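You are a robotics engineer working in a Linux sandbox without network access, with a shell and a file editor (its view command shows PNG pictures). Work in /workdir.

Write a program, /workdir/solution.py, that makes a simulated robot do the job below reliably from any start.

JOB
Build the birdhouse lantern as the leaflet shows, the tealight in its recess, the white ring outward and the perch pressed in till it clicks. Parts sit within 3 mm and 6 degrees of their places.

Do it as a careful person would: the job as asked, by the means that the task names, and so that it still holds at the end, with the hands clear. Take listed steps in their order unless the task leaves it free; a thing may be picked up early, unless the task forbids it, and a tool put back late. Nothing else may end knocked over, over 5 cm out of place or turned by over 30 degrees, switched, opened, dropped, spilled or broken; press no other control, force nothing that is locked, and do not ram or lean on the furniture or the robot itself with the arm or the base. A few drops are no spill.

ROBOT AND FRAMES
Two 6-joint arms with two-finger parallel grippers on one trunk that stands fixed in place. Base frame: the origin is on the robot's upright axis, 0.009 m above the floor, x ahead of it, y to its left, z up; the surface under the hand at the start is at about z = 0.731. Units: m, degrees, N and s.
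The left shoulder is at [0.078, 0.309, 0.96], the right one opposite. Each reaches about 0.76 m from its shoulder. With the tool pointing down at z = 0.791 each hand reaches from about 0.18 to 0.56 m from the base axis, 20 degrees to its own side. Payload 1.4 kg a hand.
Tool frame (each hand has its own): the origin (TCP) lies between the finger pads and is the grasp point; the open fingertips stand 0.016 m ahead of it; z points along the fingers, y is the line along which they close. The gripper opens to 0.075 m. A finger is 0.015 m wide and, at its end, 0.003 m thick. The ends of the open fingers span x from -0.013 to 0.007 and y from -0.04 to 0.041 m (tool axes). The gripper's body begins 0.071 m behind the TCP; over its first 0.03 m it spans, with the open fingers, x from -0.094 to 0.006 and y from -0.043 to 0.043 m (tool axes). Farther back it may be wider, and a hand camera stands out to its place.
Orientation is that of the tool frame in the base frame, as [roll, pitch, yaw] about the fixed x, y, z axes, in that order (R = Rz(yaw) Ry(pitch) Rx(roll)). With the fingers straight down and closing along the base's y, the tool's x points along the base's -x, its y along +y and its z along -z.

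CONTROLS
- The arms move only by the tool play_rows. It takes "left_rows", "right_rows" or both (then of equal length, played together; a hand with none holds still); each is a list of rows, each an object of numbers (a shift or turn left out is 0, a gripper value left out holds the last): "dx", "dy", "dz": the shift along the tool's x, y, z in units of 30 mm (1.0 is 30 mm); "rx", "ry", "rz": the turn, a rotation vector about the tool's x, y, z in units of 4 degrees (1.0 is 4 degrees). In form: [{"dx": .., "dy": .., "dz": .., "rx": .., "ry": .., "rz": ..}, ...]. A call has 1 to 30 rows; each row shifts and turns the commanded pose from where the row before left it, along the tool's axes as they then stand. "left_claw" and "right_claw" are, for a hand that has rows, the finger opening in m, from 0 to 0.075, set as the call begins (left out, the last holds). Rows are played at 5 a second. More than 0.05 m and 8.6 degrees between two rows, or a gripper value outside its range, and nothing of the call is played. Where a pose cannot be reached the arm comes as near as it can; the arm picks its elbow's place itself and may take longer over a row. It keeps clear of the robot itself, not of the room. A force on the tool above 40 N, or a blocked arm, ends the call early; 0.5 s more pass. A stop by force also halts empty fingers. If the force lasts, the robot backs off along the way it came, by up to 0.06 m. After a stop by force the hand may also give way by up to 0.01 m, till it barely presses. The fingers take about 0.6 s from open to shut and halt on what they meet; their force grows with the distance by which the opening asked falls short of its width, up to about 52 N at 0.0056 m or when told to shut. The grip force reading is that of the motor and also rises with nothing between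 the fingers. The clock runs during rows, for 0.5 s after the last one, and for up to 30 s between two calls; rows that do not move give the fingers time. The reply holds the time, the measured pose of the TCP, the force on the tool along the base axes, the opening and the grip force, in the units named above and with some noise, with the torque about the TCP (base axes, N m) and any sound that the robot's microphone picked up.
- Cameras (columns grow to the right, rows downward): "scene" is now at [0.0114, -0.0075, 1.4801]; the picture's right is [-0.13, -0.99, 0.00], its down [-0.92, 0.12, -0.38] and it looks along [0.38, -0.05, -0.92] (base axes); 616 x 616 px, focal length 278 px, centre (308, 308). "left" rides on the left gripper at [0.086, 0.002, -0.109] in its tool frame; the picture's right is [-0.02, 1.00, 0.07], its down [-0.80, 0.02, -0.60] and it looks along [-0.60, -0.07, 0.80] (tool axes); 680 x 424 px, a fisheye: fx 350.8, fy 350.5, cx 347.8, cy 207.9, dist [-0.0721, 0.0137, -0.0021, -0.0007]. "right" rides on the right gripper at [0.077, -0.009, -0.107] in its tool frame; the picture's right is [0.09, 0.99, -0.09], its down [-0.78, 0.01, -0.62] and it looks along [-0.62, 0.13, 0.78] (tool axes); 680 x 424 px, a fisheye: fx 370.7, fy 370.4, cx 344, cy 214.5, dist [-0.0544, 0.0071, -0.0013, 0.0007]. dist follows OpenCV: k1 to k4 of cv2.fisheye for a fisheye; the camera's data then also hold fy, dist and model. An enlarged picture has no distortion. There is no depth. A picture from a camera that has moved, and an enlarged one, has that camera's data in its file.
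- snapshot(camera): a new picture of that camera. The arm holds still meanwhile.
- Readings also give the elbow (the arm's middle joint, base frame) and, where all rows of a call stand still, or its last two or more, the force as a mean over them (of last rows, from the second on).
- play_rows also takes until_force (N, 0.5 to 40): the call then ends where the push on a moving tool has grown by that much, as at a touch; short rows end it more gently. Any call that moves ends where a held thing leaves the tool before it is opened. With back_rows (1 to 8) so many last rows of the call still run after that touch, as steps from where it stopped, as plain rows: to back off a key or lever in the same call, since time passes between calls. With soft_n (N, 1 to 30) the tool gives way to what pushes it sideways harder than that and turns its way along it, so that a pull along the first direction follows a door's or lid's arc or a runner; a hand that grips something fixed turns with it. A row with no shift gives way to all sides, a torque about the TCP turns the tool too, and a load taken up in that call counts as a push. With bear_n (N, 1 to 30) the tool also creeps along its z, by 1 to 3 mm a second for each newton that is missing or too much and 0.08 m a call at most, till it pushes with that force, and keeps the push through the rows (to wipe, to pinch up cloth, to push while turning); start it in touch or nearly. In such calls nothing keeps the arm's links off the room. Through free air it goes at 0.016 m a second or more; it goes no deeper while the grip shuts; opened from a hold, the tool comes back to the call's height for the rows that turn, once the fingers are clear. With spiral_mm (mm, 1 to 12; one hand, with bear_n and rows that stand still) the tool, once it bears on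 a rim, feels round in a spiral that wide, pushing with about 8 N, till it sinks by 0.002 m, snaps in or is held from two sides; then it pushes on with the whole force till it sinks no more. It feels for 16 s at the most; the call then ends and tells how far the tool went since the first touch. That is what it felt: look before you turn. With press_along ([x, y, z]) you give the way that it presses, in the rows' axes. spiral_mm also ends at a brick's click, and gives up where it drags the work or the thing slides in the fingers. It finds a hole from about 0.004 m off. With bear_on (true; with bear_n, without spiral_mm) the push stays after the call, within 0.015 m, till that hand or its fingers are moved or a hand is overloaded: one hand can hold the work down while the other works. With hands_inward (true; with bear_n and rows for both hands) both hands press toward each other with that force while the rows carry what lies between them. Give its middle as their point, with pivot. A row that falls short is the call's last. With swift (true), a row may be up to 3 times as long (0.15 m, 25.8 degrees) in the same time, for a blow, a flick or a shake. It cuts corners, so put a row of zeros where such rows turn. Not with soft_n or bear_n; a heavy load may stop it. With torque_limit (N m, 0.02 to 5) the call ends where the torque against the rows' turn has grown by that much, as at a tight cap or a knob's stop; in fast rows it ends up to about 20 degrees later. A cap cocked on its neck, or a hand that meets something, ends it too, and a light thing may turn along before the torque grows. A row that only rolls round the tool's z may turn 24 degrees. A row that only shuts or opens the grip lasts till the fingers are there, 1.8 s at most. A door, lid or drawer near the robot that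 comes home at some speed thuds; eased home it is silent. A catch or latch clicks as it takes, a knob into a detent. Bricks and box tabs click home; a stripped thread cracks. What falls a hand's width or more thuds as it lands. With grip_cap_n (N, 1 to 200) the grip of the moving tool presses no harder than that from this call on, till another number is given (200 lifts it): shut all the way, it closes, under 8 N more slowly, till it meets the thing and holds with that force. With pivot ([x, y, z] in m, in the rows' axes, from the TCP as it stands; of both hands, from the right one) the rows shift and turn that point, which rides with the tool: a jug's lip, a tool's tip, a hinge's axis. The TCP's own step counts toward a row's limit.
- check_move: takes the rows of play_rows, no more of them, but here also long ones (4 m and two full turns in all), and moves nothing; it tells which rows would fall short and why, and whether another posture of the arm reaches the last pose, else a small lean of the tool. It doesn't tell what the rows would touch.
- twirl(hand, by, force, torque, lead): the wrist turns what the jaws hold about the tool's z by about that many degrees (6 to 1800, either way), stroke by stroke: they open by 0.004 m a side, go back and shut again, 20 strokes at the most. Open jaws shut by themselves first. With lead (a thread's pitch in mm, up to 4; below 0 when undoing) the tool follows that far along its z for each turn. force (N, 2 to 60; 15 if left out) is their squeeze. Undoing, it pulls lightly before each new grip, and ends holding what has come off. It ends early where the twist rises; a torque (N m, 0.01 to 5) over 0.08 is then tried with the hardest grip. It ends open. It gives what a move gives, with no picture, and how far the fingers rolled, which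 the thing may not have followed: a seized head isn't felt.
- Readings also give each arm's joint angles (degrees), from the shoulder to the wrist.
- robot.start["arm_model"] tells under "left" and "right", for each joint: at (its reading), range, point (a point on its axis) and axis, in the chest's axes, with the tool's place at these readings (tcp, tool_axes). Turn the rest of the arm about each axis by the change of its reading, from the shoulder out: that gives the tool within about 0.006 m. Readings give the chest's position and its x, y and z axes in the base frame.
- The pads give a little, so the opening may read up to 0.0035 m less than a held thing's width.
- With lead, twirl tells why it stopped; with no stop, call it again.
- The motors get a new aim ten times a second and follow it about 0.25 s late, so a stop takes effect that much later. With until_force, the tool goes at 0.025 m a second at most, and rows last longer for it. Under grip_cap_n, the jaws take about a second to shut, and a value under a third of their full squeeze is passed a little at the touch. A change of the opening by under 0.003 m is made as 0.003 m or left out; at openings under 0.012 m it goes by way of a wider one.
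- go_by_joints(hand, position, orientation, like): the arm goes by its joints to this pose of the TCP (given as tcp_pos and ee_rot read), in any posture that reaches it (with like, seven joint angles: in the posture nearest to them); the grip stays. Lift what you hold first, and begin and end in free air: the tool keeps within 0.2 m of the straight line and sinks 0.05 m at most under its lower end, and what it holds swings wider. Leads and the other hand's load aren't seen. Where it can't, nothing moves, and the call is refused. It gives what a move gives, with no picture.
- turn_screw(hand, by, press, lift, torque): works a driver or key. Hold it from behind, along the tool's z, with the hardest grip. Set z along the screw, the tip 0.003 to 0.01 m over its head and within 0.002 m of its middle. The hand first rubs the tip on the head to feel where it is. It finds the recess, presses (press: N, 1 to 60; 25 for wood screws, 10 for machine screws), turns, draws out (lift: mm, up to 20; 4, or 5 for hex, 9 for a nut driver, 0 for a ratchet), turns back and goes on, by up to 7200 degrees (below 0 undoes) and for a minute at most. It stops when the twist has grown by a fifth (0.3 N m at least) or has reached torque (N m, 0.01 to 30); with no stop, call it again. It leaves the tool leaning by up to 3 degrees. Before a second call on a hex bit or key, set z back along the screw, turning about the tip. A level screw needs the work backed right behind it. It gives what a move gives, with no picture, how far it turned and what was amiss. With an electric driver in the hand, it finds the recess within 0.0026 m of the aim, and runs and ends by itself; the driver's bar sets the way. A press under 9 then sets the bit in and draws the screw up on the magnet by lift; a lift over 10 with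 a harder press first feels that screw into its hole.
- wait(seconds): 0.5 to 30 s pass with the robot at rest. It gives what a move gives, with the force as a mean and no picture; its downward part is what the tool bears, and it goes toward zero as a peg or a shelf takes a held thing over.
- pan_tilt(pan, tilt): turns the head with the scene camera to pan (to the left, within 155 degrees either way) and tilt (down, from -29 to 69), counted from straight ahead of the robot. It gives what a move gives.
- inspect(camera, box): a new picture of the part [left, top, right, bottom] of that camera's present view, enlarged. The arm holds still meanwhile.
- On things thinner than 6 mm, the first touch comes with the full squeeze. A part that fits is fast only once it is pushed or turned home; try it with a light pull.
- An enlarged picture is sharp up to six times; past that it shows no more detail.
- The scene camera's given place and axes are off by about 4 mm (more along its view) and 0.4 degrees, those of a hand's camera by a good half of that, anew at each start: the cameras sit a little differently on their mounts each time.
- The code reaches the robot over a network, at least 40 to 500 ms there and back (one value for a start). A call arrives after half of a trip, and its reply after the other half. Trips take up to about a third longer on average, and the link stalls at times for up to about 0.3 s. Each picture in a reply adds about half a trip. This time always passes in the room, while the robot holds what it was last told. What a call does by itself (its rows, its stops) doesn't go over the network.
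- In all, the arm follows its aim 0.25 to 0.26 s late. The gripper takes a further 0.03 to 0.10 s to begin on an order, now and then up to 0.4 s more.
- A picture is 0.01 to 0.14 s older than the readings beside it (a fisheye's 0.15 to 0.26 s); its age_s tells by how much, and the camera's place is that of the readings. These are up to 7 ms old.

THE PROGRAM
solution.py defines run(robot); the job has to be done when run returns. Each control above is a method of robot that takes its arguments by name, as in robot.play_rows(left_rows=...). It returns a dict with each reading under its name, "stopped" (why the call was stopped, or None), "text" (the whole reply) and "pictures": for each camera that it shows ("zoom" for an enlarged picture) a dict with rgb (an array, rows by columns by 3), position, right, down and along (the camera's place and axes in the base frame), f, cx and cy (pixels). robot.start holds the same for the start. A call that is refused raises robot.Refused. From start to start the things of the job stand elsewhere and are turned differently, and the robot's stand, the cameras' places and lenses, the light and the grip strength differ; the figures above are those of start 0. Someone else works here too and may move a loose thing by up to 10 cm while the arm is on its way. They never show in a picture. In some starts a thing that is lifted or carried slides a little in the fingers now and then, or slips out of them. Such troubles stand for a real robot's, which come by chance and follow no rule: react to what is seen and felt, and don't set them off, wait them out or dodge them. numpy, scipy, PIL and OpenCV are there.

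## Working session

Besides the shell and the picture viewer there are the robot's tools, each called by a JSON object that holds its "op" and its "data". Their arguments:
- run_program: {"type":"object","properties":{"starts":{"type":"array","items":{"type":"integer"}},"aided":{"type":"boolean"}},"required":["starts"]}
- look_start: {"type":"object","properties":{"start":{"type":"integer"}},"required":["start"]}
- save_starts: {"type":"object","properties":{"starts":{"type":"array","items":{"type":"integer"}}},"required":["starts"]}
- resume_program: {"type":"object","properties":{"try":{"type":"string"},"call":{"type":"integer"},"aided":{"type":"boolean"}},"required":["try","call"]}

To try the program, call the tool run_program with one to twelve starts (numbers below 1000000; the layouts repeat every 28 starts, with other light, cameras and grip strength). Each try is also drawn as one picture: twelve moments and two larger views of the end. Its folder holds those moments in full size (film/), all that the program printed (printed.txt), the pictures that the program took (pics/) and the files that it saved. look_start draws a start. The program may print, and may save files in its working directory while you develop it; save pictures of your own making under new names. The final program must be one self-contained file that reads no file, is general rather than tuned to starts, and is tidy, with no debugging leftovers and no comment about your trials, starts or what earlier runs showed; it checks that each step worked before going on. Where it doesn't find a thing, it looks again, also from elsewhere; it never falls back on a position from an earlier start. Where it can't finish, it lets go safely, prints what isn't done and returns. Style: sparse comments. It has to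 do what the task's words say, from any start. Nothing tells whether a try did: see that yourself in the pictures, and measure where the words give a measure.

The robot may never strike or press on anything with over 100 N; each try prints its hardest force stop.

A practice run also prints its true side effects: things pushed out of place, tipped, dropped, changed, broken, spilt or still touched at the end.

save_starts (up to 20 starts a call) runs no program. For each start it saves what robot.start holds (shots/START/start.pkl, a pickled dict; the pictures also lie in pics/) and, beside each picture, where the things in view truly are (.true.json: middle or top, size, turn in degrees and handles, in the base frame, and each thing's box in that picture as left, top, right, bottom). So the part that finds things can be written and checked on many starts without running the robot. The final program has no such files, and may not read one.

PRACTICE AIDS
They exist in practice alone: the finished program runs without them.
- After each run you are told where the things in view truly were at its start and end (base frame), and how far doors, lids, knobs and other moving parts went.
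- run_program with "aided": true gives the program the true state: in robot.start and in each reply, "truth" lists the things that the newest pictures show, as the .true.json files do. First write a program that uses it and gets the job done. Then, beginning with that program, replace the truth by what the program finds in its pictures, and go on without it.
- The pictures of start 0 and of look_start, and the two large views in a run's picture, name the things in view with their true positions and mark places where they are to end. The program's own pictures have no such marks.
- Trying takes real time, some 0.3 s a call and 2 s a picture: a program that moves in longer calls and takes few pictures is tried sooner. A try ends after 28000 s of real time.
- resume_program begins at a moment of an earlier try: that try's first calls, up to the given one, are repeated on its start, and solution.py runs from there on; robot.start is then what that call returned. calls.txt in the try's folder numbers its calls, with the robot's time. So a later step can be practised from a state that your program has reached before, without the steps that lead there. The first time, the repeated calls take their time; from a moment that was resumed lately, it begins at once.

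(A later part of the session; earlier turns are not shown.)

```bash
cd /workdir && cat src/i_job.py; cat exp/hook.py
```

```text
# ---------------------------------------------------------------- the job

ORDER = ("tealight", "post", "low wall", "entrance wall", "gable wall", "perch", "roof", "bird")
TIPS = {"post": [(0, 0, -11)], "low wall": [(-34, 0, 0), (34, 0, 0)], "gable wall": [(-42, 0, 0), (42, 0, 0)],
        "entrance wall": [(-42, 0, 0), (42, 0, 0)], "roof": [(0, -42, 53), (0, 42, 53)], "perch": [(7, 0, 0)]}
PECKS = np.array([(0, 0)] * 4 + [(0, 1), (0, -1), (1, 0), (-1, 0), (0, 0), (0, 0), (0, 2), (0, -2)]) * 0.0006
MOST_SETBACKS, MOST_DRAGS, MOST_PUSH = 25, 4, 31


def squeeze_for(part):
    return 6 if part.kind == "tealight" else 200


def tips_of(part):
    """The points of a part that go into its place first."""
    return np.array(TIPS.get(part.kind, [(0, 0, 0)])) * part.scale / 1000


def alike(A, B, within):
    """Whether two poses agree that closely, with a degree counting as a millimetre."""
    return norm(gap(A, B).reshape(2, 3) * [[1], [0.001 / DEG]]).max() < within


def sits_in(part, seat, within=0.0025):
    miss = gap(seat.T, part.T)
    twist = {"tealight": Z, "perch": way_out(seat)}.get(part.kind, 0 * Z)
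    return norm(miss[:3]) < within and norm(miss[3:] - twist * (miss[3:] @ twist)) < within * 2000 * DEG


class Job:
    def __init__(self, robot):
        self.site = Site(robot)
        self.planner = Planner(self.site)
        self.floor, self.front, self.hold, self.drags = None, 0, None, collections.Counter()

    # ---- where things belong

    def seats(self, kind):
        """The places for parts of that kind, each as the group of its equally good seats."""
        front, (wall,), (roof,) = self.front, self.site.all_of("entrance wall"), self.site.all_of("roof")
        parent = {"perch": wall, "bird": roof}.get(kind, self.floor)
        spots = {
            "tealight": [[(0, 0, 10.5, yaw) for yaw in range(0, 360, 45)]],
            "post": [[(x, y, 16, 180 + 90 * k)] for k, (x, y) in enumerate(SOCKETS)],
            "low wall": [[(x, 0, 16, yaw) for yaw in (90, -90)] for x in (50, -50)],
            "entrance wall": [[(0, 42 * front, 16, 90 + 90 * front)]],
            "gable wall": [[(0, -42 * front, 16, yaw) for yaw in (0, 180)]],
            "perch": [[(0, -2, 40, 90)]],
            "roof": [[(0, 0, 86.9, yaw) for yaw in (0, 180)]],
            "bird": [[(0, 0, 63.2, 0 if wall.T[:3, 0] @ roof.T[:3, 0] > 0 else 180)]],
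        }[kind]
        rolls = pose(R=turn(np.arange(0, 360, 60 if kind == "perch" else 360)[:, None] * DEG * X))
        return [[Part(kind, spot(*place, parent.scale) @ roll, parent.scale, parent) for place in group for roll in rolls]
                for group in spots]

    def house(self):
        return self.site.riders(self.floor)

    def loose(self, kind):
        return [part for part in self.site.all_of(kind) if self.floor not in part.chain]

    def free_seats(self, kind):
        return [group for group in self.seats(kind)
                if all(norm(part.origin - group[0].origin) > 0.01 for part in self.house() if part.kind == kind)]

    def next_plan(self, kind):
        loose, free = self.loose(kind), self.free_seats(kind)
        table = self.planner.plans([p for p in loose if isinstance(p.parent, Arm)] or loose, free)
        matchings = [[row[k] for row, k in zip(table, order)] for order in itertools.permutations(range(len(free)), len(table))]
        return min(min(matchings, key=lambda plans: sum(min(p.cost, 15) for p in plans)), key=lambda p: p.cost)

    def rehearse(self, front):
        """The cost of the last steps with the entrance on that side of the floor."""
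        self.front, total = front, 0
        before = [(part, part.parent, part.seat) for part in self.site.parts]
        for kind in ORDER[3:]:
            total += min(self.next_plan(kind).cost, 30)
            (part,), seat = self.site.all_of(kind), self.seats(kind)[0][0]
            part.parent, part.seat = seat.parent, seat.seat
        for part, parent, seat in before:
            part.parent, part.seat = parent, seat
        return total

    # ---- moving and taking

    def travel(self, arm, T):
        if norm(gap(arm.T, T)) > 0.002:
            if arm.play(self.planner.route(arm, T))["stopped"]:
                raise Trouble(f"the {arm.hand} arm met something on its way")
            arm.aim = nudged(arm.aim, 0.3 * gap(arm.aim, arm.read))

    def make_way(self, arm, focus, stations):
        """Sends the other hand to where it can watch the focus while this one goes through the stations."""
        self.travel(arm.other, self.planner.lookout(arm.other, focus, np.array([arm.T, *stations])))

    def park(self):
        for arm in sorted(self.site.arms, key=lambda arm: -arm.origin[2]):
            self.travel(arm, tool_at(arm.hand, np.array([82 * SIDE[arm.hand], -20, 18, -20, 0, 0]) * DEG))

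    def close_in(self, arm, part):
        """Looks at a part that the arm is about to touch."""
        if isinstance(part.parent, Arm):
            seen = self.site.look([part], self.site.arms, False, [part])
        else:
            seen = self.site.look(self.site.riders(part.chain[-1]), [arm], True, [part])
        if seen.get(part, 0) < SEEN:
            raise Trouble(f"the {part.kind} is not where it was")

    def take(self, arm, part, grasps, k, skew=0.0):
        """Brings the open fingers round the part and shuts them."""
        def goal(short=0.0):
            T = skewed(self.planner.floored(part.T @ self.hold), apply(part.T, grasps.contacts[k]), skew)
            return T @ pose(-Z * short) if held else backed(T, short)

        held, self.hold = isinstance(part.parent, Arm), grasps.T[k]
        arm.grip(grasps.openings[k] + abs(skew) * 0.057)
        self.travel(arm, goal(STANDOFF))
        self.close_in(arm, part)
        if not alike(arm.T, goal(STANDOFF), 0.025):
            raise Trouble(f"the {part.kind} has shifted")
        arm.move(goal(0.025))
        self.site.look([part], self.site.arms if held else [arm], False)
        arm.steer(goal())
        arm.grip(0, 4 if part.parent and abs(skew) > 6 * DEG else squeeze_for(part))
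        if not max(grasps.widths[k] - 0.0045, 0.001) < arm.opening < grasps.widths[k] + 0.004 + 0.03 * abs(skew):
            raise Trouble(f"the fingers missed the {part.kind}")
        if held:
            part.parent.load = None
        else:
            part.source = Part(part.kind, part.seat, part.scale, part.parent)
        seat = inverse(self.planner.floored(part.T @ self.hold)) @ part.T
        arm.load, part.parent, part.seat, part.home = part, arm, seat, None

    def fetch(self, plan):
        """Picks the part up and passes it on as planned. Gives the arm that then holds it."""
        arm, part, grasps = plan.arm, plan.part, plan.grasps
        self.hold = grasps.T[plan.holds[0]]
        if part.parent is not arm:
            places = [part] if plan.meetings else [part, plan.seat]
            self.make_way(arm, entry_of(plan.seat), [place.T @ self.hold for place in places])
            self.take(arm, part, grasps, plan.holds[0], plan.skew)
            arm.move(shifted(arm.T, Z * LIFT), 0.007)
            arm.grip(0, squeeze_for(part))
            self.check_hold(arm)
        for k, meeting in zip(plan.holds[1:], plan.meetings):
            self.make_way(arm, meeting[:3, 3], [meeting])
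            self.travel(arm, meeting)
            self.take(arm.other, part, grasps, k)
            arm.grip(arm.opening + SPARE)
            arm.move(arm.T @ pose(-Z * STANDOFF))
            arm = arm.other
            self.check_hold(arm)
        return arm

    def check_hold(self, arm, setting=()):
        """Finds how the part sits in the hand: by its own camera, or by all of them in a setting of other parts."""
        part = arm.load
        seen = self.site.look([*setting, part], self.site.arms if setting else [arm], bool(setting), [part])
        if seen.get(part, 1) < SEEN or not alike(inverse(part.seat), self.hold, 0.01):
            raise Trouble(f"the {part.kind} does not sit in the hand as planned")

    # ---- rearranging

    def set_down(self, arm, place):
        part = arm.load
        self.make_way(arm, place.origin, [place.T @ self.hold])
        self.travel(arm, shifted(place.T, Z * HOVER) @ inverse(part.seat))
        self.check_hold(arm, [self.floor])
        arm.steer(shifted(place.T, Z * 0.006) @ inverse(part.seat))
        arm.move(shifted(place.T, -Z * 0.002) @ inverse(part.seat), 0.002)
        arm.load, part.parent, part.seat = None, None, place.seat
        arm.grip(arm.opening + SPARE)
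        arm.move(backed(arm.T, STANDOFF))
        self.close_in(arm, part)

    def drag(self, arm, root, T, shift):
        """Slides a thing over the bench by a fingertip on its top."""
        touch = Body(inverse(root.T) @ T, root)
        self.make_way(arm, root.middle, [T, swept(arm.hand, T, shift)])
        arm.grip(0)
        self.travel(arm, shifted(T, Z * HOVER))
        self.close_in(arm, root)
        arm.steer(shifted(touch.T, Z * 0.003))
        lead = lead_for(arm.hand, arm.read, 2 * unit(shift) - 5 * Z) - np.r_[Z, 0 * Z] * 0.004
        arm.play(nudged(arm.aim, np.linspace(0.2, 1, 5)[:, None] * lead))
        arm.play(swept(arm.hand, arm.aim, np.linspace(0, 1, 30)[:, None] * shift))
        arm.play(nudged(arm.aim, np.linspace(0.2, 1, 5)[:, None] * gap(arm.aim, shifted(arm.read, Z * HOVER))))
        root.seat = shifted(root.seat, shift)
        self.review()

    def bring_nearer(self, plan):
        """Slides the part, or its rack, to where it is easier to take. Tells whether there was such a place."""
        part, root, planner = plan.part, plan.part.chain[-1], self.planner
        if isinstance(root, Arm) or plan.cost < 2 * DRAG_COST or self.drags[root] >= MOST_DRAGS:
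            return False
        home, grasps = root.seat, Grasps(part)

        def after(shift, cost):
            root.seat = shifted(home, shift)
            result, root.seat = cost(), home
            return result + 10 * norm(shift)

        def picking():
            return min(planner.picks(arm, part, grasps)[0].min() for arm in self.site.arms)

        best, choice = plan.cost, None
        for shift in sorted(planner.shifts(root), key=lambda shift: after(shift, picking))[:8]:
            cost = DRAG_COST + after(shift, lambda: self.next_plan(part.kind).cost)
            if cost > best + 1:
                break
            for share, more in ((1, 0), (0.5, DRAG_COST)):
                if cost + more < best:
                    extra, arm, T = planner.drag(root, share * shift)
                    if cost + more + extra / 2 < best:
                        best, choice = cost + more + extra / 2, (arm, root, T, share * shift)
        if choice:
            self.drags[root] += 1
            self.drag(*choice)
        return bool(choice)

    # ---- putting in

    def aim_for(self, seat):
        """Sets a wall's seat between the grooves as the posts truly stand."""
        if seat.kind in WALLS:
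            posts = [part for part in self.house() if part.kind == "post"]
            grooves = np.concatenate([post.place([(0.008, 0, 0.08), (0, 0.008, 0.08)]) for post in posts])
            a, b = (grooves[norm(grooves - tip).argmin()] for tip in apply(seat.T, tips_of(seat)))
            seat.put(upright((a + b) / 2 - Z * depth_of(seat), np.arctan2(*(b - a)[1::-1])))

    def watch(self, arm, seat, touching=False):
        """Looks at the house and the held part. Gives how far the part's tips are from their places.

        The perch is mostly hidden at its hole, so it counts as firm in the hand.
        """
        part, firm = arm.load, seat.kind == "perch"
        seen = self.site.look([*self.house(), part], self.site.arms, not touching, [] if firm else [part], touching)
        self.aim_for(seat)
        misses = apply(part.T, tips_of(part)) - apply(seat.T, tips_of(part))
        self.site.reckon()
        if max(seen.pop(part, 0), firm) < SEEN or max(seen.values(), default=0) < SEEN:
            raise Trouble(f"the {part.kind} or its place is not where it should be")
        if not alike(inverse(part.seat), self.hold, 0.013):
            raise Trouble(f"the {part.kind} has slid in the hand")
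        return misses

    def peck(self, arm, seat):
        """Lines the held part up with its place and sets it a little way in, again and again till it goes."""
        part, depth, way = arm.load, depth_of(seat), way_out(seat)
        across = 2 * np.array([np.cross(Z, way), Z]) if part.kind == "perch" else seat.T[:3, :2].T
        dip, drift = min(0.007, 0.8 * depth), np.zeros(3)
        for offset in PECKS:
            aside, tips = offset @ across - drift, apply(part.seat, tips_of(part))
            arm.steer(tool_for(part, seat, depth + 0.005), tips)
            self.watch(arm, seat)
            arm.steer(shifted(tool_for(part, seat, depth + 0.0015), aside), tips, 0.0003, 6)
            inside = shifted(tool_for(part, seat, depth - dip), aside)
            if arm.move(inside, 0.0012, until_force=7)["stopped"]:
                arm.ease(*unit(across))
                arm.move(shifted(arm.T, -way * 0.002), 0.001)
            misses = self.watch(arm, seat, True)
            if (misses @ way).max() < depth - 0.4 * dip:
                return
            drift = np.clip(0.8 * drift + 0.45 * np.cross(way, np.cross(misses.mean(0), way)), -0.002, 0.002)
            arm.move(shifted(arm.T, way * 0.005), 0.003)
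        raise Trouble(f"the {part.kind} does not go in")

    def lower(self, arm, seat, slide):
        """Takes the part down into its place in stages, easing it sideways where it binds."""
        part, depth = arm.load, depth_of(seat)
        self.make_way(arm, entry_of(seat), [tool_for(part, seat, height) for height in (0, depth + HOVER)])
        self.travel(arm, tool_for(part, seat, depth + HOVER))
        self.watch(arm, seat)
        self.peck(arm, seat)
        for height in np.arange(depth - 0.02, slide + 0.008, -0.022):
            arm.ease(seat.T[:3, 1])
            arm.move(tool_for(part, seat, height), 0.005, until_force=9)
        for _ in range(5):
            arm.move(tool_for(part, seat, slide - 0.0005), 0.003, until_force=9)
            if self.watch(arm, seat, True)[:, 2].max() < slide + 0.0025:
                return
            arm.ease(seat.T[:3, 0], seat.T[:3, 1])
        raise Trouble(f"the {part.kind} sticks")

    def back_up(self, arm, seat):
        """Sets the arm's shut fingers against the gable wall, right behind the perch. Gives their place on it."""
        (wall,), way = self.site.all_of("gable wall"), way_out(seat)
        cost, T = self.planner.backing(arm, seat, [*self.site.things, arm.other])
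        if not np.isfinite(cost):
            raise Trouble("the house can't be held from behind")
        back = Body(inverse(wall.T) @ T, wall)
        arm.grip(0)
        self.travel(arm, shifted(back.T, -way * HOVER))
        self.watch(arm.other, seat)
        arm.steer(shifted(back.T, -way * 0.0015))
        return back

    def squeeze(self, arm, seat, back):
        """Lets both hands push harder and harder along the perch's line. Tells whether it clicked."""
        arms, ways = (arm, arm.other), np.outer((-1, 1), way_out(seat))
        for step in range(30):
            if step % 3 == 2:
                self.watch(arm, seat, True)
            errors = np.array([gap(arm.T, tool_for(arm.load, seat, 0)), gap(arm.other.T, back.T)])
            errors[:, :3] -= ways * (errors[:, :3] * ways).sum() / 2
            reply = arm.play(*([nudged(a.aim, 0.7 * error + lead_for(a.hand, a.read, 1.8 * way))]
                               for a, error, way in zip(arms, errors, ways)))
            if "click" in reply["text"] or "snap" in reply["text"]:
                return True
            if reply["stopped"] or (arm.force - arm.other.force) @ ways[1] > 2 * MOST_PUSH:
                break
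        return False

    def press(self, arm, seat):
        """Pushes the perch home while the other hand backs the house."""
        part, depth, way = arm.load, depth_of(seat), way_out(seat)
        shown = shifted(tool_for(part, seat, depth + HOVER), Z * SHOWN)
        self.make_way(arm, (shown @ part.seat)[:3, 3], [shown])
        self.travel(arm, shown)
        self.check_hold(arm, self.house())
        self.travel(arm, tool_for(part, seat, depth + HOVER))
        back = self.back_up(arm.other, seat)
        try:
            self.peck(arm, seat)
            clicked = self.squeeze(arm, seat, back)
        finally:
            arm.play(*(nudged(a.aim, np.linspace(0.1, 1, 10)[:, None] * gap(a.aim, a.read)) for a in (arm, arm.other)))
            arm.other.move(shifted(arm.other.T, -way * HOVER))
        if not clicked:
            raise Trouble("the perch did not click")

    def draw_back(self, arm, seat):
        """Takes a held part that is at its place out of it again."""
        if arm.load:
            way, step = way_out(seat), gap(arm.load.T, drawn_out(seat, depth_of(seat) + HOVER))[:3]
            if step @ way > 0 and norm(np.cross(step, way)) < 0.02:
                arm.move(shifted(arm.T, way * (step @ way)), 0.006)

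    def put_in(self, arm, seat, slide):
        part = arm.load
        try:
            if part.kind == "perch":
                self.press(arm, seat)
            else:
                self.lower(arm, seat, slide)
        except Trouble:
            self.draw_back(arm, seat)
            raise
        arm.load, part.parent, part.seat, part.home = None, seat.parent, seat.seat, seat.seat
        arm.grip(arm.opening + SPARE - 0.003)
        arm.move(backed(arm.T, 0.035))
        if self.site.look(self.house(), self.site.arms, False, [part]).get(part, 0) < SEEN or not sits_in(part, seat):
            part.lose()
            raise Trouble(f"the {part.kind} did not stay in its place")

    # ---- the course of the work

    def step(self, kind):
        """Does the next thing that gets a part of this kind nearer to its place."""
        if kind == "entrance wall" and not self.front:
            self.front = min((1, -1), key=self.rehearse)
        plan = self.next_plan(kind)
        if self.bring_nearer(plan):
            return
        if not np.isfinite(plan.cost):
            raise Trouble(f"the {kind} is out of reach")
        try:
            arm = self.fetch(plan)
            if plan.seat.parent:
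                self.put_in(arm, plan.seat, plan.slide)
                self.planner.flops.clear()
            else:
                self.set_down(arm, plan.seat)
        except Trouble:
            self.planner.flops.append(self.hold)
            raise

    def take_stock(self):
        site = self.site
        self.park()
        survey = site.survey()
        site.parts, site.leaflets = survey.kit()
        site.clutter = [Clutter(survey)]
        site.first_places = {part: part.at(part.T) for part in site.parts if not part.parent}
        self.floor, site.scale = site.parts[0], site.parts[0].scale
        for arm in site.arms:
            site.calibrate(arm)

    def review(self):
        """Backs off and finds out how things stand."""
        for arm in self.site.arms:
            if not arm.load and arm.squeezing and arm.opening > 0.001:
                arm.grip(arm.opening + 0.012)
        self.park()
        self.site.refind()

    def undone(self):
        return [kind for kind in ORDER if self.loose(kind)]

    def build(self):
        self.take_stock()
        setbacks, settled = 0, True
        while self.undone() and setbacks < MOST_SETBACKS:
            try:
                if settled:
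                    self.step(self.undone()[0])
                else:
                    self.review()
                settled = True
            except Trouble as trouble:
                print("Setback:", trouble)
                setbacks, settled = setbacks + 1, False
        self.park()

# ================================================================ dev hooks
import pickle, time, traceback, copyreg
np.set_printoptions(precision=4, suppress=True, linewidth=200)
def mm(g): return '[%.1f %.1f %.1f | %.1f %.1f %.1f]'%(*(g[:3]*1000),*(g[3:6]/DEG))
def freeze(o,memo):
    if isinstance(o,(Body,Errors,Site,Job,Planner,Clutter)):
        if id(o) in memo: return memo[id(o)][0]
        d={'__c':type(o).__name__}; memo[id(o)]=(d,o)
        for k,v in o.__dict__.items():
            if k in('robot','colours','shape'): continue
            d[k]=cv2.imencode('.jpg',v,[1,96,cv2.IMWRITE_JPEG_SAMPLING_FACTOR,cv2.IMWRITE_JPEG_SAMPLING_FACTOR_444] if o.dist is None and (o.f[0]>340 or o.size[0]!=616) else [1,10])[1] if k=='rgb' else freeze(v,memo)
        return d
    if isinstance(o,(list,tuple)): return type(o)(freeze(v,memo) for v in o)
    if isinstance(o,dict): return {'__d':freeze(list(o.items()),memo)}
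    return o
def thaw(d,memo,robot=None):
    if isinstance(d,dict) and '__c' in d:
        if id(d) in memo: return memo[id(d)]
        o=memo[id(d)]=object.__new__(globals()[d['__c']])
        for k,v in d.items():
            if k!='__c': setattr(o,k,thaw(v,memo,robot))
        if isinstance(o,View): View.__init__(o,cv2.imdecode(o.rgb,1),o.seat,o.f,o.centre,o.dist,o.parent)
        if isinstance(o,Part): o.__dict__={**Part(o.kind,o.seat).__dict__,**o.__dict__}
        if isinstance(o,(Arm,Site)): o.robot=robot
        if isinstance(o,Site): o.__dict__.setdefault('clutter',[])
        return o
    if isinstance(d,(list,tuple)): return type(d)(thaw(v,memo,robot) for v in d)
    if isinstance(d,dict): return dict(thaw(d['__d'],memo,robot))
    return d
LOG={'n':0,'calls':0,'t0':time.time(),'job':None}
def wrap_method(cls,name,before=None,after=None):
    old=getattr(cls,name)
    def new(self,*a,**k):
        c=before(self,*a,**k) if before else None
        r=old(self,*a,**k)
        if after: after(self,r,c,*a,**k)
        return r
    setattr(cls,name,new)
def short(p): return p.kind[:3]+('R' if 'rack' in p.kind else '')+('*' if isinstance(p.parent,Arm) else '')
def hooks():
    import builtins; f=open('log.txt','w'); globals()['print']=lambda *a,**k: builtins.print(*a,**{**k,'file':f,'flush':True})
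    def sb(s,*a,**k):
        LOG['n']+=1; pickle.dump(freeze((LOG['job'],a),{}),open('look%03d.pkl'%LOG['n'],'wb')); return [x.T for x in s.arms],{p:p.seat for p in s.parts}
    def sa(s,r,c,views,parts,unsure,*a):
        print(' L%d c%d'%(LOG['n'],LOG['calls']),''.join(v.chain[-1].hand[0] if v.parent else 's' for v in views),' '.join('%s%.0f'%(short(p),q*100) for p,q in r.items()),
              *[x.hand[0]+mm(gap(T,x.T)) for x,T in zip(s.arms,c[0]) if norm(gap(T,x.T)[:3])>.0015],*[short(p)+mm(gap(c[1][p],p.seat)) for p in parts if p in c[1] and (p in unsure or norm(gap(c[1][p],p.seat)[:3])>.0012)])
    wrap_method(Site,'study',sb,sa)
    wrap_method(Site,'register',None,lambda s,r,c,v,*a:r or print('  view dropped',v.chain[-1].hand if v.parent else 'scene'))
    def pa(s,p,c,*a):
        G=p.grasps.T[p.holds]; pit=lambda T:round(np.degrees(np.arctan2(-T[2,0],-T[2,2])))
        print('PLAN c%d t%.0f cpu%.0f'%(LOG['calls'],time.time()-LOG['t0'],time.process_time()),p.part.kind,'%.1f'%p.cost,p.arm.hand,(p.grasps.contacts[p.holds]*1000).round().tolist(),'pitch',pit(p.part.T@G[0]),pit(p.seat.T@G[-1]),'skew',round(p.skew/DEG),'slide',p.slide,(p.seat.seat[:2,3]*1000).round(),'' if p.seat.parent else 'RELAY')
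    for name in ('step','review','press'): wrap_method(Job,name,lambda s,*a:pickle.dump(freeze((s,a),{}),open('job%03d.pkl'%LOG['calls'],'wb')))
    wrap_method(Job,'fetch',lambda s,p:pa(s,p,0))
    wrap_method(Job,'drag',lambda s,arm,root,T,shift:(print('DRAG c%d'%LOG['calls'],root.kind,arm.hand,(shift*1000).round()[:2]),root.T)[1],lambda s,r,c,arm,root,*a:print('dragged',mm(gap(c,root.T))))
    wrap_method(Job,'rehearse',None,lambda s,r,c,f:print('front',f,round(r,1)))
    def wa(s,r,c,arm,seat,*a,**k):
        part=arm.load; way=way_out(seat); F=np.column_stack([np.cross(Z, way), Z, way]) if part.kind == "perch" else seat.T[:3, :3]
        miss=r
        print('   miss',*(((miss-way*depth_of(seat))@F)*1000).round(1).tolist(),(gap(seat.T, part.T)[3:]@F/DEG).round(1).tolist(),(arm.force@F).round().astype(int).tolist())
    wrap_method(Job,'watch',None,wa)
    wrap_method(Arm,'grip',None,lambda s,r,c,o,*a:o==0 and print('  grip c%d %.1f mm %.1f N'%(LOG['calls'],s.opening*1000,r[s.hand+'_grasp_force'])))
    wrap_method(Job,'__init__',lambda s,*a:LOG.update(job=s))
class Spy:
    def __init__(self,robot): self.r=robot; self.start=robot.start; self.Refused=robot.Refused
    def __getattr__(self,n):
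        def call(**k):
            r=getattr(self.r,n)(**k); LOG['calls']+=1
            if n=='play_rows': LOG.setdefault('trace',{})[LOG['calls']]={**{k:v for k,v in r.items() if k not in('pictures','text')},**{a.hand+'_aim':a.aim for a in LOG['job'].site.arms}}
            odd=[l for l in r['text'].split('\n') if not l.startswith(('time','left_','right_','chest','head','left joints','right joints')) and l.strip()] if n=='play_rows' else []
            if r['stopped'] or odd: print('  !c%d'%LOG['calls'],' '.join(odd).replace('approached as far as the arm can','')[:260])
            return r
        return call
def resumed(robot,path):
    o=thaw(pickle.load(open('/workdir/runs/'+path,'rb')),{},Spy(robot)); job=o[0] if isinstance(o,tuple) else o; LOG['job']=job
    for a in job.site.arms: a.note(robot.start)
    return job
def dump_end(job): pickle.dump(LOG.get('trace'),open('trace.pkl','wb')); pickle.dump(freeze(job,{}),open('end.pkl','wb')); print('END calls',LOG['calls'],'scale %.3f level %.4f'%(job.site.scale,job.site.level))
def oops():
    import sys; e=sys.exc_info()[1]; print('TROUBLE',e) if isinstance(e,Trouble) else print(traceback.format_exc()[-500:])
def run(robot):
    hooks(); job=Job(Spy(robot)); globals()['MOST_SETBACKS']=7
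    try: job.build()
    except Exception: oops()
    print('UNDONE',job.undone()); dump_end(job)
```

```bash
cd /workdir && cat tools/ed.py tools/sum.sh tools/part.sh tools/dev.py tools/build.sh; cat tmp/fake.py; cat tools/fake.sh; cat exp/t2.py; ls runs | tail -14; df -h . | tail -1
```

```text
def sub(path, old, new):
    path='/workdir/'+path if not path.startswith('/') else path
    s=open(path).read(); assert s.count(old)==1, (path, old[:80], s.count(old)); open(path,'w').write(s.replace(old,new))
#!/bin/bash
# sum.sh <start|folder>... : only plans, setbacks, stops
for s in "$@"; do d=$(ls -d /workdir/runs/*_start$s /workdir/runs/$s 2>/dev/null | tail -1); echo "== $(basename $d)"
python3 - $d/log.txt <<'PY'
import sys,re
out=[];L=0;reach=0
for l in open(sys.argv[1]):
    l=l.rstrip()
    if m:=re.match(r' L(\d+)',l): L=int(m[1])
    elif m:=re.match(r'PLAN c(\d+) t\d+ cpu\d+ (...).*? ([\d.]+) (l|r)\w+ (\[\[.*\]\]) pitch (\S+) (\S+) skew (\S+) slide (\S+)',l):
        out.append('|L%d %s%s %s%s%s'%(L+1,m[2],m[3],m[4],'>'*m[5].count('], ['),(' sk'+m[8] if m[8]!='0' else '')+'_'*('RELAY' in l)))
    elif 'out of reach :' in l:
        j=re.search(r'joint (\d)',l); t='J'+(j[1] if j else '?')
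        if out[-1]!=t: out.append(t)
    elif l.startswith('  !'):
        t=re.sub(r'stopped in row \d+ \(\w+ hand\): the force on the tool changed by.*got','',l).strip()
        if len(t)>7: out.append(t[:90])
    elif l.startswith(('   miss','   press','  grip','  view','front')): pass
    else: out.append(('@L%d '%L if l.startswith(('Setback','TROUBLE')) else '')+l.strip()[:110])
print(' '.join(out))
PY
done
#!/bin/bash
# part.sh start from to
/workdir/tools/log.sh $1 | awk -v a=$2 -v b=$3 '/^ L[0-9]/{n=substr($1,2)+0} n>=a&&n<=b' | sed 's/stopped in row \([0-9]*\) (\(.\)[a-z]* hand): the force on the tool changed.*/touch r\1/' | awk '/^   miss/{sub(/^ +miss/," M"); printf "%s",$0; next} {printf "\n%s",$0}' | sed 's/ | /|/g'; echo
import os
os.environ['OPENBLAS_NUM_THREADS']='1'
import sys,glob,pickle,json,os,time
sys.path.insert(0,'/workdir/tools')
from mont import mont
for _f in sorted(glob.glob('/workdir/src/*.py')): exec(compile(open(_f).read(),_f,'exec'))
np.set_printoptions(precision=4,suppress=True,linewidth=200)
def tool_of(r,h):
    return pose(r[h+'_tcp_pos'],Rotation.from_euler('xyz',r[h+'_ee_rot'],degrees=True).as_matrix())
def loadpic(path):
    d=json.load(open(path.replace('.png','.json'))); d['rgb']=cv2.imread(path)[:,:,::-1].copy(); return d
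def rectify(view,T,xr,yr,ppm=5,scale=1.0,grid=10):
    "plane z=0 of T; ranges in nominal mm"
    xs=np.arange(xr[0],xr[1],1/ppm); ys=np.arange(yr[1],yr[0],-1/ppm)
    A,B=np.meshgrid(xs,ys); P=np.stack([A,B,0*A],-1)*scale/1000
    uv=view.project(P@T[:3,:3].T+T[:3,3]).astype('f4')
    im=cv2.remap(view.rgb[:,:,::-1].copy(),uv,None,cv2.INTER_CUBIC); ov=im.copy()
    if grid:
        for x in range(int(np.ceil(xr[0]/grid))*grid,int(xr[1]),grid):
            u=int((x-xr[0])*ppm); cv2.line(ov,(u,0),(u,9999),(255,0,0),1); cv2.putText(ov,str(x),(u+1,12),0,0.4,(255,0,0),1); cv2.putText(im,str(x),(u+1,12),0,0.4,(255,0,0),1)
        for y in range(int(np.ceil(yr[0]/grid))*grid,int(yr[1]),grid):
            v=int((yr[1]-y)*ppm); cv2.line(ov,(0,v),(9999,v),(255,0,0),1); cv2.putText(ov,str(y),(1,v-2),0,0.4,(255,0,0),1); cv2.putText(im,str(y),(1,v-2),0,0.4,(255,0,0),1)
    return cv2.addWeighted(im,0.7,ov,0.3,0)
def overlay(view,parts,blockers=(),zoom=2,crop=False,pad=20,size=None,col=(255,0,255)):
    im=view.rgb[:,:,::-1]; lo=np.zeros(2,int)
    if crop:
        uv=view.project(np.concatenate([p.corners for p in (parts if crop is True else crop)]))
        lo=np.clip(uv.min(0)-pad,0,view.size-8).astype(int); hi=np.maximum(np.clip(uv.max(0)+pad,0,view.size).astype(int),lo+8); im=im[lo[1]:hi[1],lo[0]:hi[0]]
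    if size: zoom=size/max(im.shape[:2])
    im=cv2.resize(np.ascontiguousarray(im),None,fx=zoom,fy=zoom,interpolation=cv2.INTER_CUBIC)
    for p in parts:
        t=Track(view,p,list(parts)+list(blockers))
        if not len(t.edges): continue
        uv,half,n=t.image_edges()
        for a,h in zip(uv,half):
            q=[tuple(int(v) for v in np.round(((a+sg*0.5*h-lo+0.5)*zoom-0.5)*16)) for sg in (1,-1)]
            cv2.line(im,q[0],q[1],col,1,cv2.LINE_AA,4)
    return im
def mm(g): return '[%5.1f %5.1f %5.1f mm %5.2f %5.2f %5.2f d]'%(*(g[:3]*1000),*(g[3:6]/DEG))

def truth_parts(s):
    T=json.load(open(f'/workdir/shots/{s%28}/pics/000_scene.true.json'))['things']
    g=lambda n:[t for t in T if t['name']==n]
    f=g('birdhouse floor')[0]; sc=(f['size'][0]/0.150+f['size'][1]/0.134)/2; z0=f['foot_top_z'][0]
    P={}
    def add(key,shape,c,z,yaw,off=(0,0,0)): P[key]=Part(shape,upright([c[0],c[1],z0+z*sc],yaw*DEG)@pose(np.array(off)*sc),sc)
    add('floor','floor',f['centre'],0,f['yaw'])
    ps=g('corner post'); c=np.array([p['centre'] for p in ps]); d=(c[2]+c[3]-c[0]-c[1])
    add('post rack','post rack',c.mean(0),0,np.arctan2(d[1],d[0])/DEG,(0.05,0,0))
    for i,p in enumerate(ps): add(f'post {i}','post',p['centre'],0.016,p['yaw']+180)
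    ws=g('low wall')+g('gable wall')+g('entrance wall')
    add('wall rack','wall rack',np.mean([w['centre'] for w in ws],0),0,ws[-1]['yaw'],(0,0.0015,0))
    for k,w in zip(('low wall 0','low wall 1','gable wall','entrance wall'),ws): add(k,w['name'],w['centre'],0.005,w['yaw'],(0,0.003*(w['tilt']>92),0))
    t=g('roof')[0]; add('roof','roof',t['centre'],0,t['yaw'])
    t=g('wooden bird')[0]; add('bird','bird',t['centre'],0,t['yaw'],(0.0047,0,0))
    t=g('battery tealight')[0]; add('tealight','tealight',t['centre'],0,0)
    t=g('perch')[0]; add('perch','perch',t['centre'],0.007,t['yaw']+90,(0.0165,0,0))
    return P,sc,z0

def shapefit(make,free,items,iters=(2,1.5,1,.7,.5,.3,.3),minsup=0.4,par=None):
    "make(**par)->{kind:Shape}; items: (list of (view,part,blockers), doubts)"
    import inspect
    par={**{k:float(p.default) for k,p in inspect.signature(make).parameters.items()},**(par or {})}; free=free.split() if free else list(par); n=len(free); p0=dict(par)
    homes=[{b:b.seat for b in D} for _,D in items]
    for sp in iters:
        base=make(**par); dE={k:[] for k in base}
        for k in free:
            for eps in (0.01,-0.01,0.002):
                alt=make(**{**par,k:par[k]+eps})
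                if all(alt[j].edges.shape==base[j].edges.shape and abs(alt[j].edges[:,0]-base[j].edges[:,0]).max()<3e-4 for j in base): break
            else: print('bad',k); alt=base
            for j in base: dE[j].append((alt[j].edges[:,0]-base[j].edges[:,0])/eps)
        key={j:{e.tobytes():i for i,e in enumerate(base[j].edges)} for j in base}
        H=np.eye(n)/2.**2; g=H@np.array([p0[k]-par[k] for k in free]); sups=[]
        for (L,D),hm in zip(items,homes):
            for v,p,b in L: p.shape=base.get(p.kind,p.shape)
            ts=[t for v,p,b in L if len((t:=Track(v,p,[p,*b])).edges)]
            if not ts: sups.append(0); continue
            fit(ts,D,(sp,),hm); sups.append(np.mean([t.support for t in ts]))
            if sups[-1]<minsup: continue
            J=[];A=[]
            for t in ts:
                J.append(np.hstack([t.rates(b) for b in D])); a=np.zeros((len(t.edges),n))
                if t.part.kind in base:
                    idx=[key[t.part.kind][e.tobytes()] for e in t.edges]; f=lambda P:(t.view.project(t.part.place(P))*t.normal).sum(1)
                    for k in range(n): a[:,k]=(f(t.edges[:,0]+dE[t.part.kind][k][idx]*0.01)-f(t.edges[:,0]))/0.01
                A.append(a)
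            J=np.vstack(J);A=np.vstack(A); miss,w=np.hstack([t.misses() for t in ts])
            Hb=np.linalg.inv(block_diag(*D.values()))+J.T@(J*w[:,None]); C=A.T@(J*w[:,None])
            H+=A.T@(A*w[:,None])-C@np.linalg.solve(Hb,C.T); g+=A.T@(w*miss)
        x=np.linalg.solve(H,g)
        for k,name in enumerate(free): par[name]+=np.clip(x[k],-2,2)
    sd=np.sqrt(np.diag(np.linalg.inv(H)))
    print(' '.join('%s=%.2f(%.2f)'%(k,par[k],sd[i]) for i,k in enumerate(free)),np.round(sups,2))
    return par,sups
exec(open('/workdir/exp/hook.py').read())
def rundir(r): return sorted(glob.glob('/workdir/runs/'+(r if 'start' in r else '*_start'+r)))[-1]
def load_look(r,n): return thaw(pickle.load(open(rundir(r)+'/look%03d.pkl'%int(n),'rb')),{})
def load_survey(f,level=None):
    f=rundir(f.replace('runs/','')); s=int(f.split('start')[1]); P,sc,z0=truth_parts(s)
    if os.path.exists(f+'/data.pkl'):
        d=pickle.load(open(f+'/data.pkl','rb')); ps=[d['scene']]+d['tiles']
    else: ps=[loadpic(p) for p in sorted(glob.glob(f+'/pics/*.png'))[3:10]]
    w,*tiles=[View.of(p) for p in ps]; L=[]
    return Survey(w,tiles,level or z0,[Part('plate',np.eye(4))]),L,P,sc,s
def look_items(run,ns,kinds,joint=False,least=0.15):
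    "items for shapefit from saved looks"
    items=[]
    for n in ns:
        job,(views,parts,unsure,*more)=load_look(run,n); s=job.site; s.study(views,parts,unsure,*more); B=[*s.things,*s.arms]
        if joint:
            for v in views: v.ride(None)
            items.append(([(v,p,B) for v in views for p in parts],{**{v:v.doubt([3,3,3,1,1,1]) for v in views},**{p:leeway(p) for p in parts}})); continue
        for v in views:
            for t in s.tracks(v,[p for p in parts if p.kind in kinds]):
                if t.extent>least:
                    w=View(v.rgb,v.T,v.f,v.centre,v.dist); items.append(([(w,t.part,B)],{w:w.doubt([3,3,3,.4,.4,.4],t.part.T)}))
    return items
#!/bin/bash
# usage: build.sh files...  -> solution.py
cd /workdir; cat "$@" > solution.py; python3 -m py_compile solution.py && wc -l solution.py
"kinematic stand-in: fake.py [starts] [from=kind]"
exec(open('/workdir/tools/dev.py').read())
OUT=[]; W={'w':0}
class Fake:
    Refused=ZeroDivisionError
    def __init__(s,n):
        s.start=pickle.load(open(f'/workdir/shots/{n}/start.pkl','rb')); s.T={h:tool_of(s.start,h) for h in HANDS}; s.o={h:.075 for h in HANDS}; s.t=0
    def play_rows(s,**k):
        r={'stopped':None,'text':'heard: snap'}
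        for h in HANDS:
            for row in k.get(h+'_rows',()):
                v=np.array(list(row.values())); assert norm(v[:3])*.03<=.05 and norm(v[3:])*4<=8.6,v
                s.T[h]=s.T[h]@pose(v[:3]*.03,turn(v[3:]*4*DEG)); s.t+=.2
                if joint_room(h,s.T[h])<-2*DEG and OUT[-1:]!=['LIMIT']: OUT.append('LIMIT')
            if h+'_claw' in k: s.o[h]=k[h+'_claw'] or (W['w'] or (s.o[h] if W['job'].site.arms[HANDS.index(h)].load else 0))
            r|={h+'_tcp_pos':s.T[h][:3,3],h+'_ee_rot':Rotation.from_matrix(s.T[h][:3,:3]).as_euler('xyz',degrees=True),h+'_grip_width':s.o[h],h+'_wrist_force':[0,0,0],h+'_wrist_torque':[0,0,0]}
        return r
def make_job(s):
    job=W['job']=Job(Fake(s)); P,sc,z0=truth_parts(s); site=job.site; site.parts=list(P.values()); site.scale=sc; site.level=z0; job.floor=P['floor']
    for k,p in P.items():
        if p.kind=='post': p.ride(P['post rack'])
        if p.kind in WALLS: p.ride(P['wall rack'])
    f=f'/workdir/tmp/leaf{s}.pkl'
    if not os.path.exists(f): pickle.dump([(l.seat,l.scale) for l in find_leaflets(site.head,z0)],open(f,'wb'))
    site.leaflets=[Part('leaflet',*a) for a in pickle.load(open(f,'rb'))]
    if os.path.exists(f:=f'/workdir/tmp/clut{s}.pkl'): site.clutter=[object.__new__(Clutter)]; site.clutter[0].__dict__=pickle.load(open(f,'rb'))
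    site.first_places={p:p.at(p.T) for p in site.parts if not p.parent}
    return job
def text(p):
    G=p.grasps.T[p.holds]; pit=lambda T:round(np.degrees(np.arctan2(-T[2,0],-T[2,2])))
    return '%s:%s%s%.1f(%d,%d%s%s)'%(p.part.kind[:2],p.arm.hand[0],'>'*len(p.meetings)+'_'*(not p.seat.parent),p.cost,pit(p.part.T@G[0]),pit(p.seat.T@G[-1]),' sk%d'%round(p.skew/DEG) if p.skew else '',' sl%d'%(p.slide*1000) if p.slide else '')
Site.look=lambda s,parts,*a,**k:{p:1.0 for p in parts}
def pre(s,arm,part,grasps,k,*a): W['w']=grasps.widths[k]
wrap_method(Job,'take',pre,lambda *a:W.update(w=0))
wrap_method(Job,'fetch',lambda s,p:OUT.append(text(p) if p.cost>1.5 or 'all' in sys.argv else p.part.kind[0]))
Site.refind=lambda *a:None
wrap_method(Job,'drag',lambda s,arm,root,T,shift:OUT.append('DRAG(%s %d %d)'%(root.kind[:3],*(shift[:2]*1000))))
SAFE=[]
wrap_method(Planner,'safety',None,lambda s,r,*a:SAFE.append(r))
wrap_method(Planner,'route',lambda *a:SAFE.clear(),lambda s,r,c,arm,T:max(SAFE)<0 and OUT.append('tight%s%.0f'%(arm.hand[0],max(SAFE)*1000)))
_print=print
def print(*a,**k):
    if not str(a[0]).startswith('   press'): _print(*a,**k)
def teleport(job,kind):
    if kind=='entrance wall' and not job.front: job.front=min((1,-1),key=job.rehearse)
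    part=([p for p in job.loose(kind) if isinstance(p.parent,Arm)] or job.loose(kind))[0]; seat=job.free_seats(kind)[0][0]
    part.parent,part.seat=seat.parent,seat.seat
    for a in job.site.arms: a.load=None
def reset(job):
    for a in job.site.arms:
        a.aim=job.site.robot.T[a.hand]=tool_at(a.hand, np.array([82 * SIDE[a.hand], -20, 18, -20, 0, 0]) * DEG); a.note(job.site.robot.play_rows())
if __name__=='__main__':
  only=[a for a in sys.argv[1:] if not a.isdigit() and a!='all']
  for s in [int(a) for a in sys.argv[1:] if a.isdigit()] or range(28):
    job=make_job(s); OUT.clear(); t=time.time(); reset(job)
    while job.undone() and len(OUT)<40:
        kind=job.undone()[0]
        if only and kind[:3] not in only: teleport(job,kind); continue
        try: job.step(kind)
        except Trouble as e:
            OUT.append('<<%s>>'%str(e).upper()); teleport(job,kind); reset(job); job.planner.flops.clear()
    print(s,*OUT,'%.0fs'%(time.time()-t),flush=True)
#!/bin/bash
cd /workdir; python3 tmp/fake.py $(seq 0 13) "$@" > tmp/o1 2>&1 & python3 tmp/fake.py $(seq 14 27) "$@" > tmp/o2 2>&1; wait; cat tmp/o1 tmp/o2

def trial(job,a,seat,style):
    p=a.load; tips=apply(p.seat,tips_of(p)); depth=depth_of(seat)
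    def left(): return (apply(p.T,tips_of(p))-apply(seat.T,tips_of(p))).mean(0)*1000-Z*depth*1000
    a.steer(tool_for(p,seat,depth+0.005),tips); job.watch(a,seat)
    if style==0:
        a.steer(tool_for(p,seat,depth+0.0015),tips,0.0003,6); b=left()
        a.move(tool_for(p,seat,depth-0.007),0.0012,until_force=7)
    else:
        T=tool_for(p,seat,depth+0.003); leads=[]
        for k in range(3):
            leads.append(gap(a.read,a.aim)); A=nudged(a.setting(T),np.mean(leads,0)); a.play([A,A])
        leads.append(gap(a.read,a.aim)); A=nudged(a.setting(T),np.mean(leads,0)); b=left()
        k=np.arange(28); r=(0,0,0.0015,0.003)[style]*np.sin(k*0.9)*np.clip((k-4)/12,0,1)*(k<24)
        z=-np.interp(k,[0,3,23,27],[0.0005,0.0025,0.006,0.01])
        a.play(shifted(A,np.c_[r*np.cos(k*0.33),r*np.sin(k*0.33),z]),until_force=10)
    e=left(); print('T',style,b.round(1),e.round(1)); a.move(shifted(a.T,Z*(0.004-e[2]/1000)),0.004)
def run(robot):
    hooks(); job=resumed(robot,'035_start8/look050.pkl'); LOG['calls']=280; a,b=job.site.arms
    try:
        seat=job.free_seats('post')[0][0]; job.watch(a,seat,True)
        for k in range(32): trial(job,a,seat,k%4)
    except Exception: oops()
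    dump_end(job)
035_start4
035_start8
036_start8
037_start8
038_start1
038_start22
038_start26
038_start8
039_start12
039_start13
039_start16
039_start21
039_start5
039_start7
/dev/vda        252G  5.6G   76G   7% /
```

```bash
cd /workdir && grep -l -i "slipped\|left the tool\|thud" runs/*/log.txt runs/*/printed.txt 2>/dev/null; grep -i -n "slipped\|left the tool\|thud" runs/*/log.txt runs/*/printed.txt 2>/dev/null | cut -c1-260; ls runs | wc -l; for d in runs/*; do [ -f $d/log.txt ] && echo -n "$(basename $d):$(grep -c '^PLAN' $d/log.txt) "; done
```

```text
runs/024_start19/log.txt
runs/035_start14/log.txt
runs/035_start4/log.txt
runs/039_start12/log.txt
runs/039_start13/log.txt
runs/039_start7/log.txt
runs/024_start19/log.txt:19:  !c47 stopped in row 5 (left hand): the held thing left the tool; the commanded pose is now the measured one ['stopped in row 5 (left hand): the held thing left the tool; the commanded pose is now the measured one']
runs/024_start19/log.txt:61:  !c108 None ['heard: thud']
runs/035_start14/log.txt:225:  !c660 heard: thud stopped in row 8 (right hand): the held thing left the tool; the commanded pose is now the measured one
runs/035_start14/log.txt:226:TROUBLE the perch slipped out of the fingers
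runs/035_start4/log.txt:277:  !c751 heard: thud
runs/039_start12/log.txt:236:  !c699 stopped in row 6 (left hand): the held thing left the tool; the commanded pose is now the measured one
runs/039_start12/log.txt:237:Setback: the perch slipped out of the fingers
runs/039_start13/log.txt:123:  !c353 stopped in row 5 (right hand): the held thing left the tool; the commanded pose is now the measured one
runs/039_start13/log.txt:124:Setback: the low wall slipped out of the fingers
runs/039_start13/log.txt:130:  !c374 stopped in row 5 (right hand): the held thing left the tool; the commanded pose is now the measured one
runs/039_start13/log.txt:131:Setback: the low wall slipped out of the fingers
runs/039_start7/log.txt:269:  !c804 stopped in row 3 (right hand): the held thing left the tool; the commanded pose is now the measured one
runs/039_start7/log.txt:270:Setback: the perch slipped out of the fingers
62
020_start19:1 021_start19:1 022_start19:5 023_start19:9 024_start19:3 025_start19:0 026_start19:0 027_start19:1 028_start19:0 029_start19:0 030_start19:1 031_start19:1 032_start19:1 033_start19:1 034_start19:3 035_start0:13 035_start1:16 035_start14:14 035_start27:14 035_start4:13 035_start8:16 036_start8:0 037_start8:0 038_start1:14 038_start22:1 038_start26:0 038_start8:0 039_start12:14 039_start13:13 039_start16:15 039_start21:17 039_start5:17 039_start7:16 # NOTES (dev only)
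```

```bash
cd /workdir && ls runs/039_start12/pics | wc -l; ls runs/039_start12/pics | grep scene.png; ls runs/039_start12 | grep -v look | tr '\n' ' '; cat tmp/surv.py; cat tools/mont.py
```

```text
566
000_scene.png
004_scene.png
109_scene.png
710_scene.png
728_scene.png
751_scene.png
760_scene.png
calls.txt end.pkl film film.png job017.pkl job085.pkl job089.pkl job098.pkl job168.pkl job207.pkl job278.pkl job333.pkl job376.pkl job420.pkl job531.pkl job572.pkl job596.pkl job610.pkl job657.pkl job667.pkl job676.pkl job685.pkl job697.pkl job699.pkl job708.pkl job717.pkl log.txt pics printed.txt solution.py trace.pkl exec(open('/workdir/tools/dev.py').read())
ims=[]; SC={}
wrap_method(Survey,'find',None,lambda s,r,c,kind,*a,**k:SC.update({kind[:4]:'%.2f'%r[0][0]+''.join(['/%.2f'%q for q,p in r if norm(p.middle-r[0][1].middle)>.03][:1])}))
_s=surest
def surest(x,n): SC[n[:4]]='%.2f'%max(e[0] for e in x); return _s(x,n)
for f in sys.argv[1:]:
    t=time.time(); S,L,P,sc,s=load_survey(f); w=S.wide; ps,L=S.kit(); bad=[]
    for p in ps:
        q=min((q for q in P.values() if q.kind==p.kind),key=lambda q:norm(q.origin-p.origin)); g=gap(q.T,p.T); a=wrap(g[5]/DEG,{**SYMMETRY,'wall rack':180,'post rack':360}.get(p.kind,360))
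        if norm(g[:3])>.02 or abs(a)>8: bad.append('%s %.0f/%.0f'%(p.kind,norm(g[:3])*1000,a))
    print(s,'%.3f'%(ps[0].scale/sc),*[k[:2]+v.replace('0.','') for k,v in SC.items()],len(L),'%.0fs'%(time.time()-t),*bad,flush=True)
    pickle.dump([(l.seat,l.scale) for l in L],open(f'tmp/leaf{s%28}.pkl','wb'))
    c=Clutter(S); pickle.dump(c.__dict__,open(f'tmp/clut{s%28}.pkl','wb')); cp=np.c_[c.tree.data,np.full(len(c.tree.data),S.level+.015)]; [cv2.circle(w.rgb,tuple(map(int,u)),0,(0,255,0),-1) for u in w.project(cp).round()]
    ims.append(overlay(w,L,zoom=1)[150:400,60:560])
mont(ims,'tmp/a.png',3)
import sys, cv2, numpy as np
def mont(files, out, cols=2, scale=1.0):
    ims=[cv2.imread(f) if isinstance(f,str) else f for f in files]
    ims=[cv2.resize(i,None,fx=scale,fy=scale,interpolation=cv2.INTER_AREA if scale<1 else cv2.INTER_CUBIC) for i in ims]
    h=max(i.shape[0] for i in ims); w=max(i.shape[1] for i in ims)
    rows=(len(ims)+cols-1)//cols
    M=np.zeros((rows*h,cols*w,3),np.uint8)
    for k,i in enumerate(ims):
        M[(k//cols)*h:(k//cols)*h+i.shape[0],(k%cols)*w:(k%cols)*w+i.shape[1]]=i
    cv2.imwrite(out,M)
if __name__=="__main__":
    mont(sys.argv[4:],sys.argv[1],int(sys.argv[2]),float(sys.argv[3]))
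```

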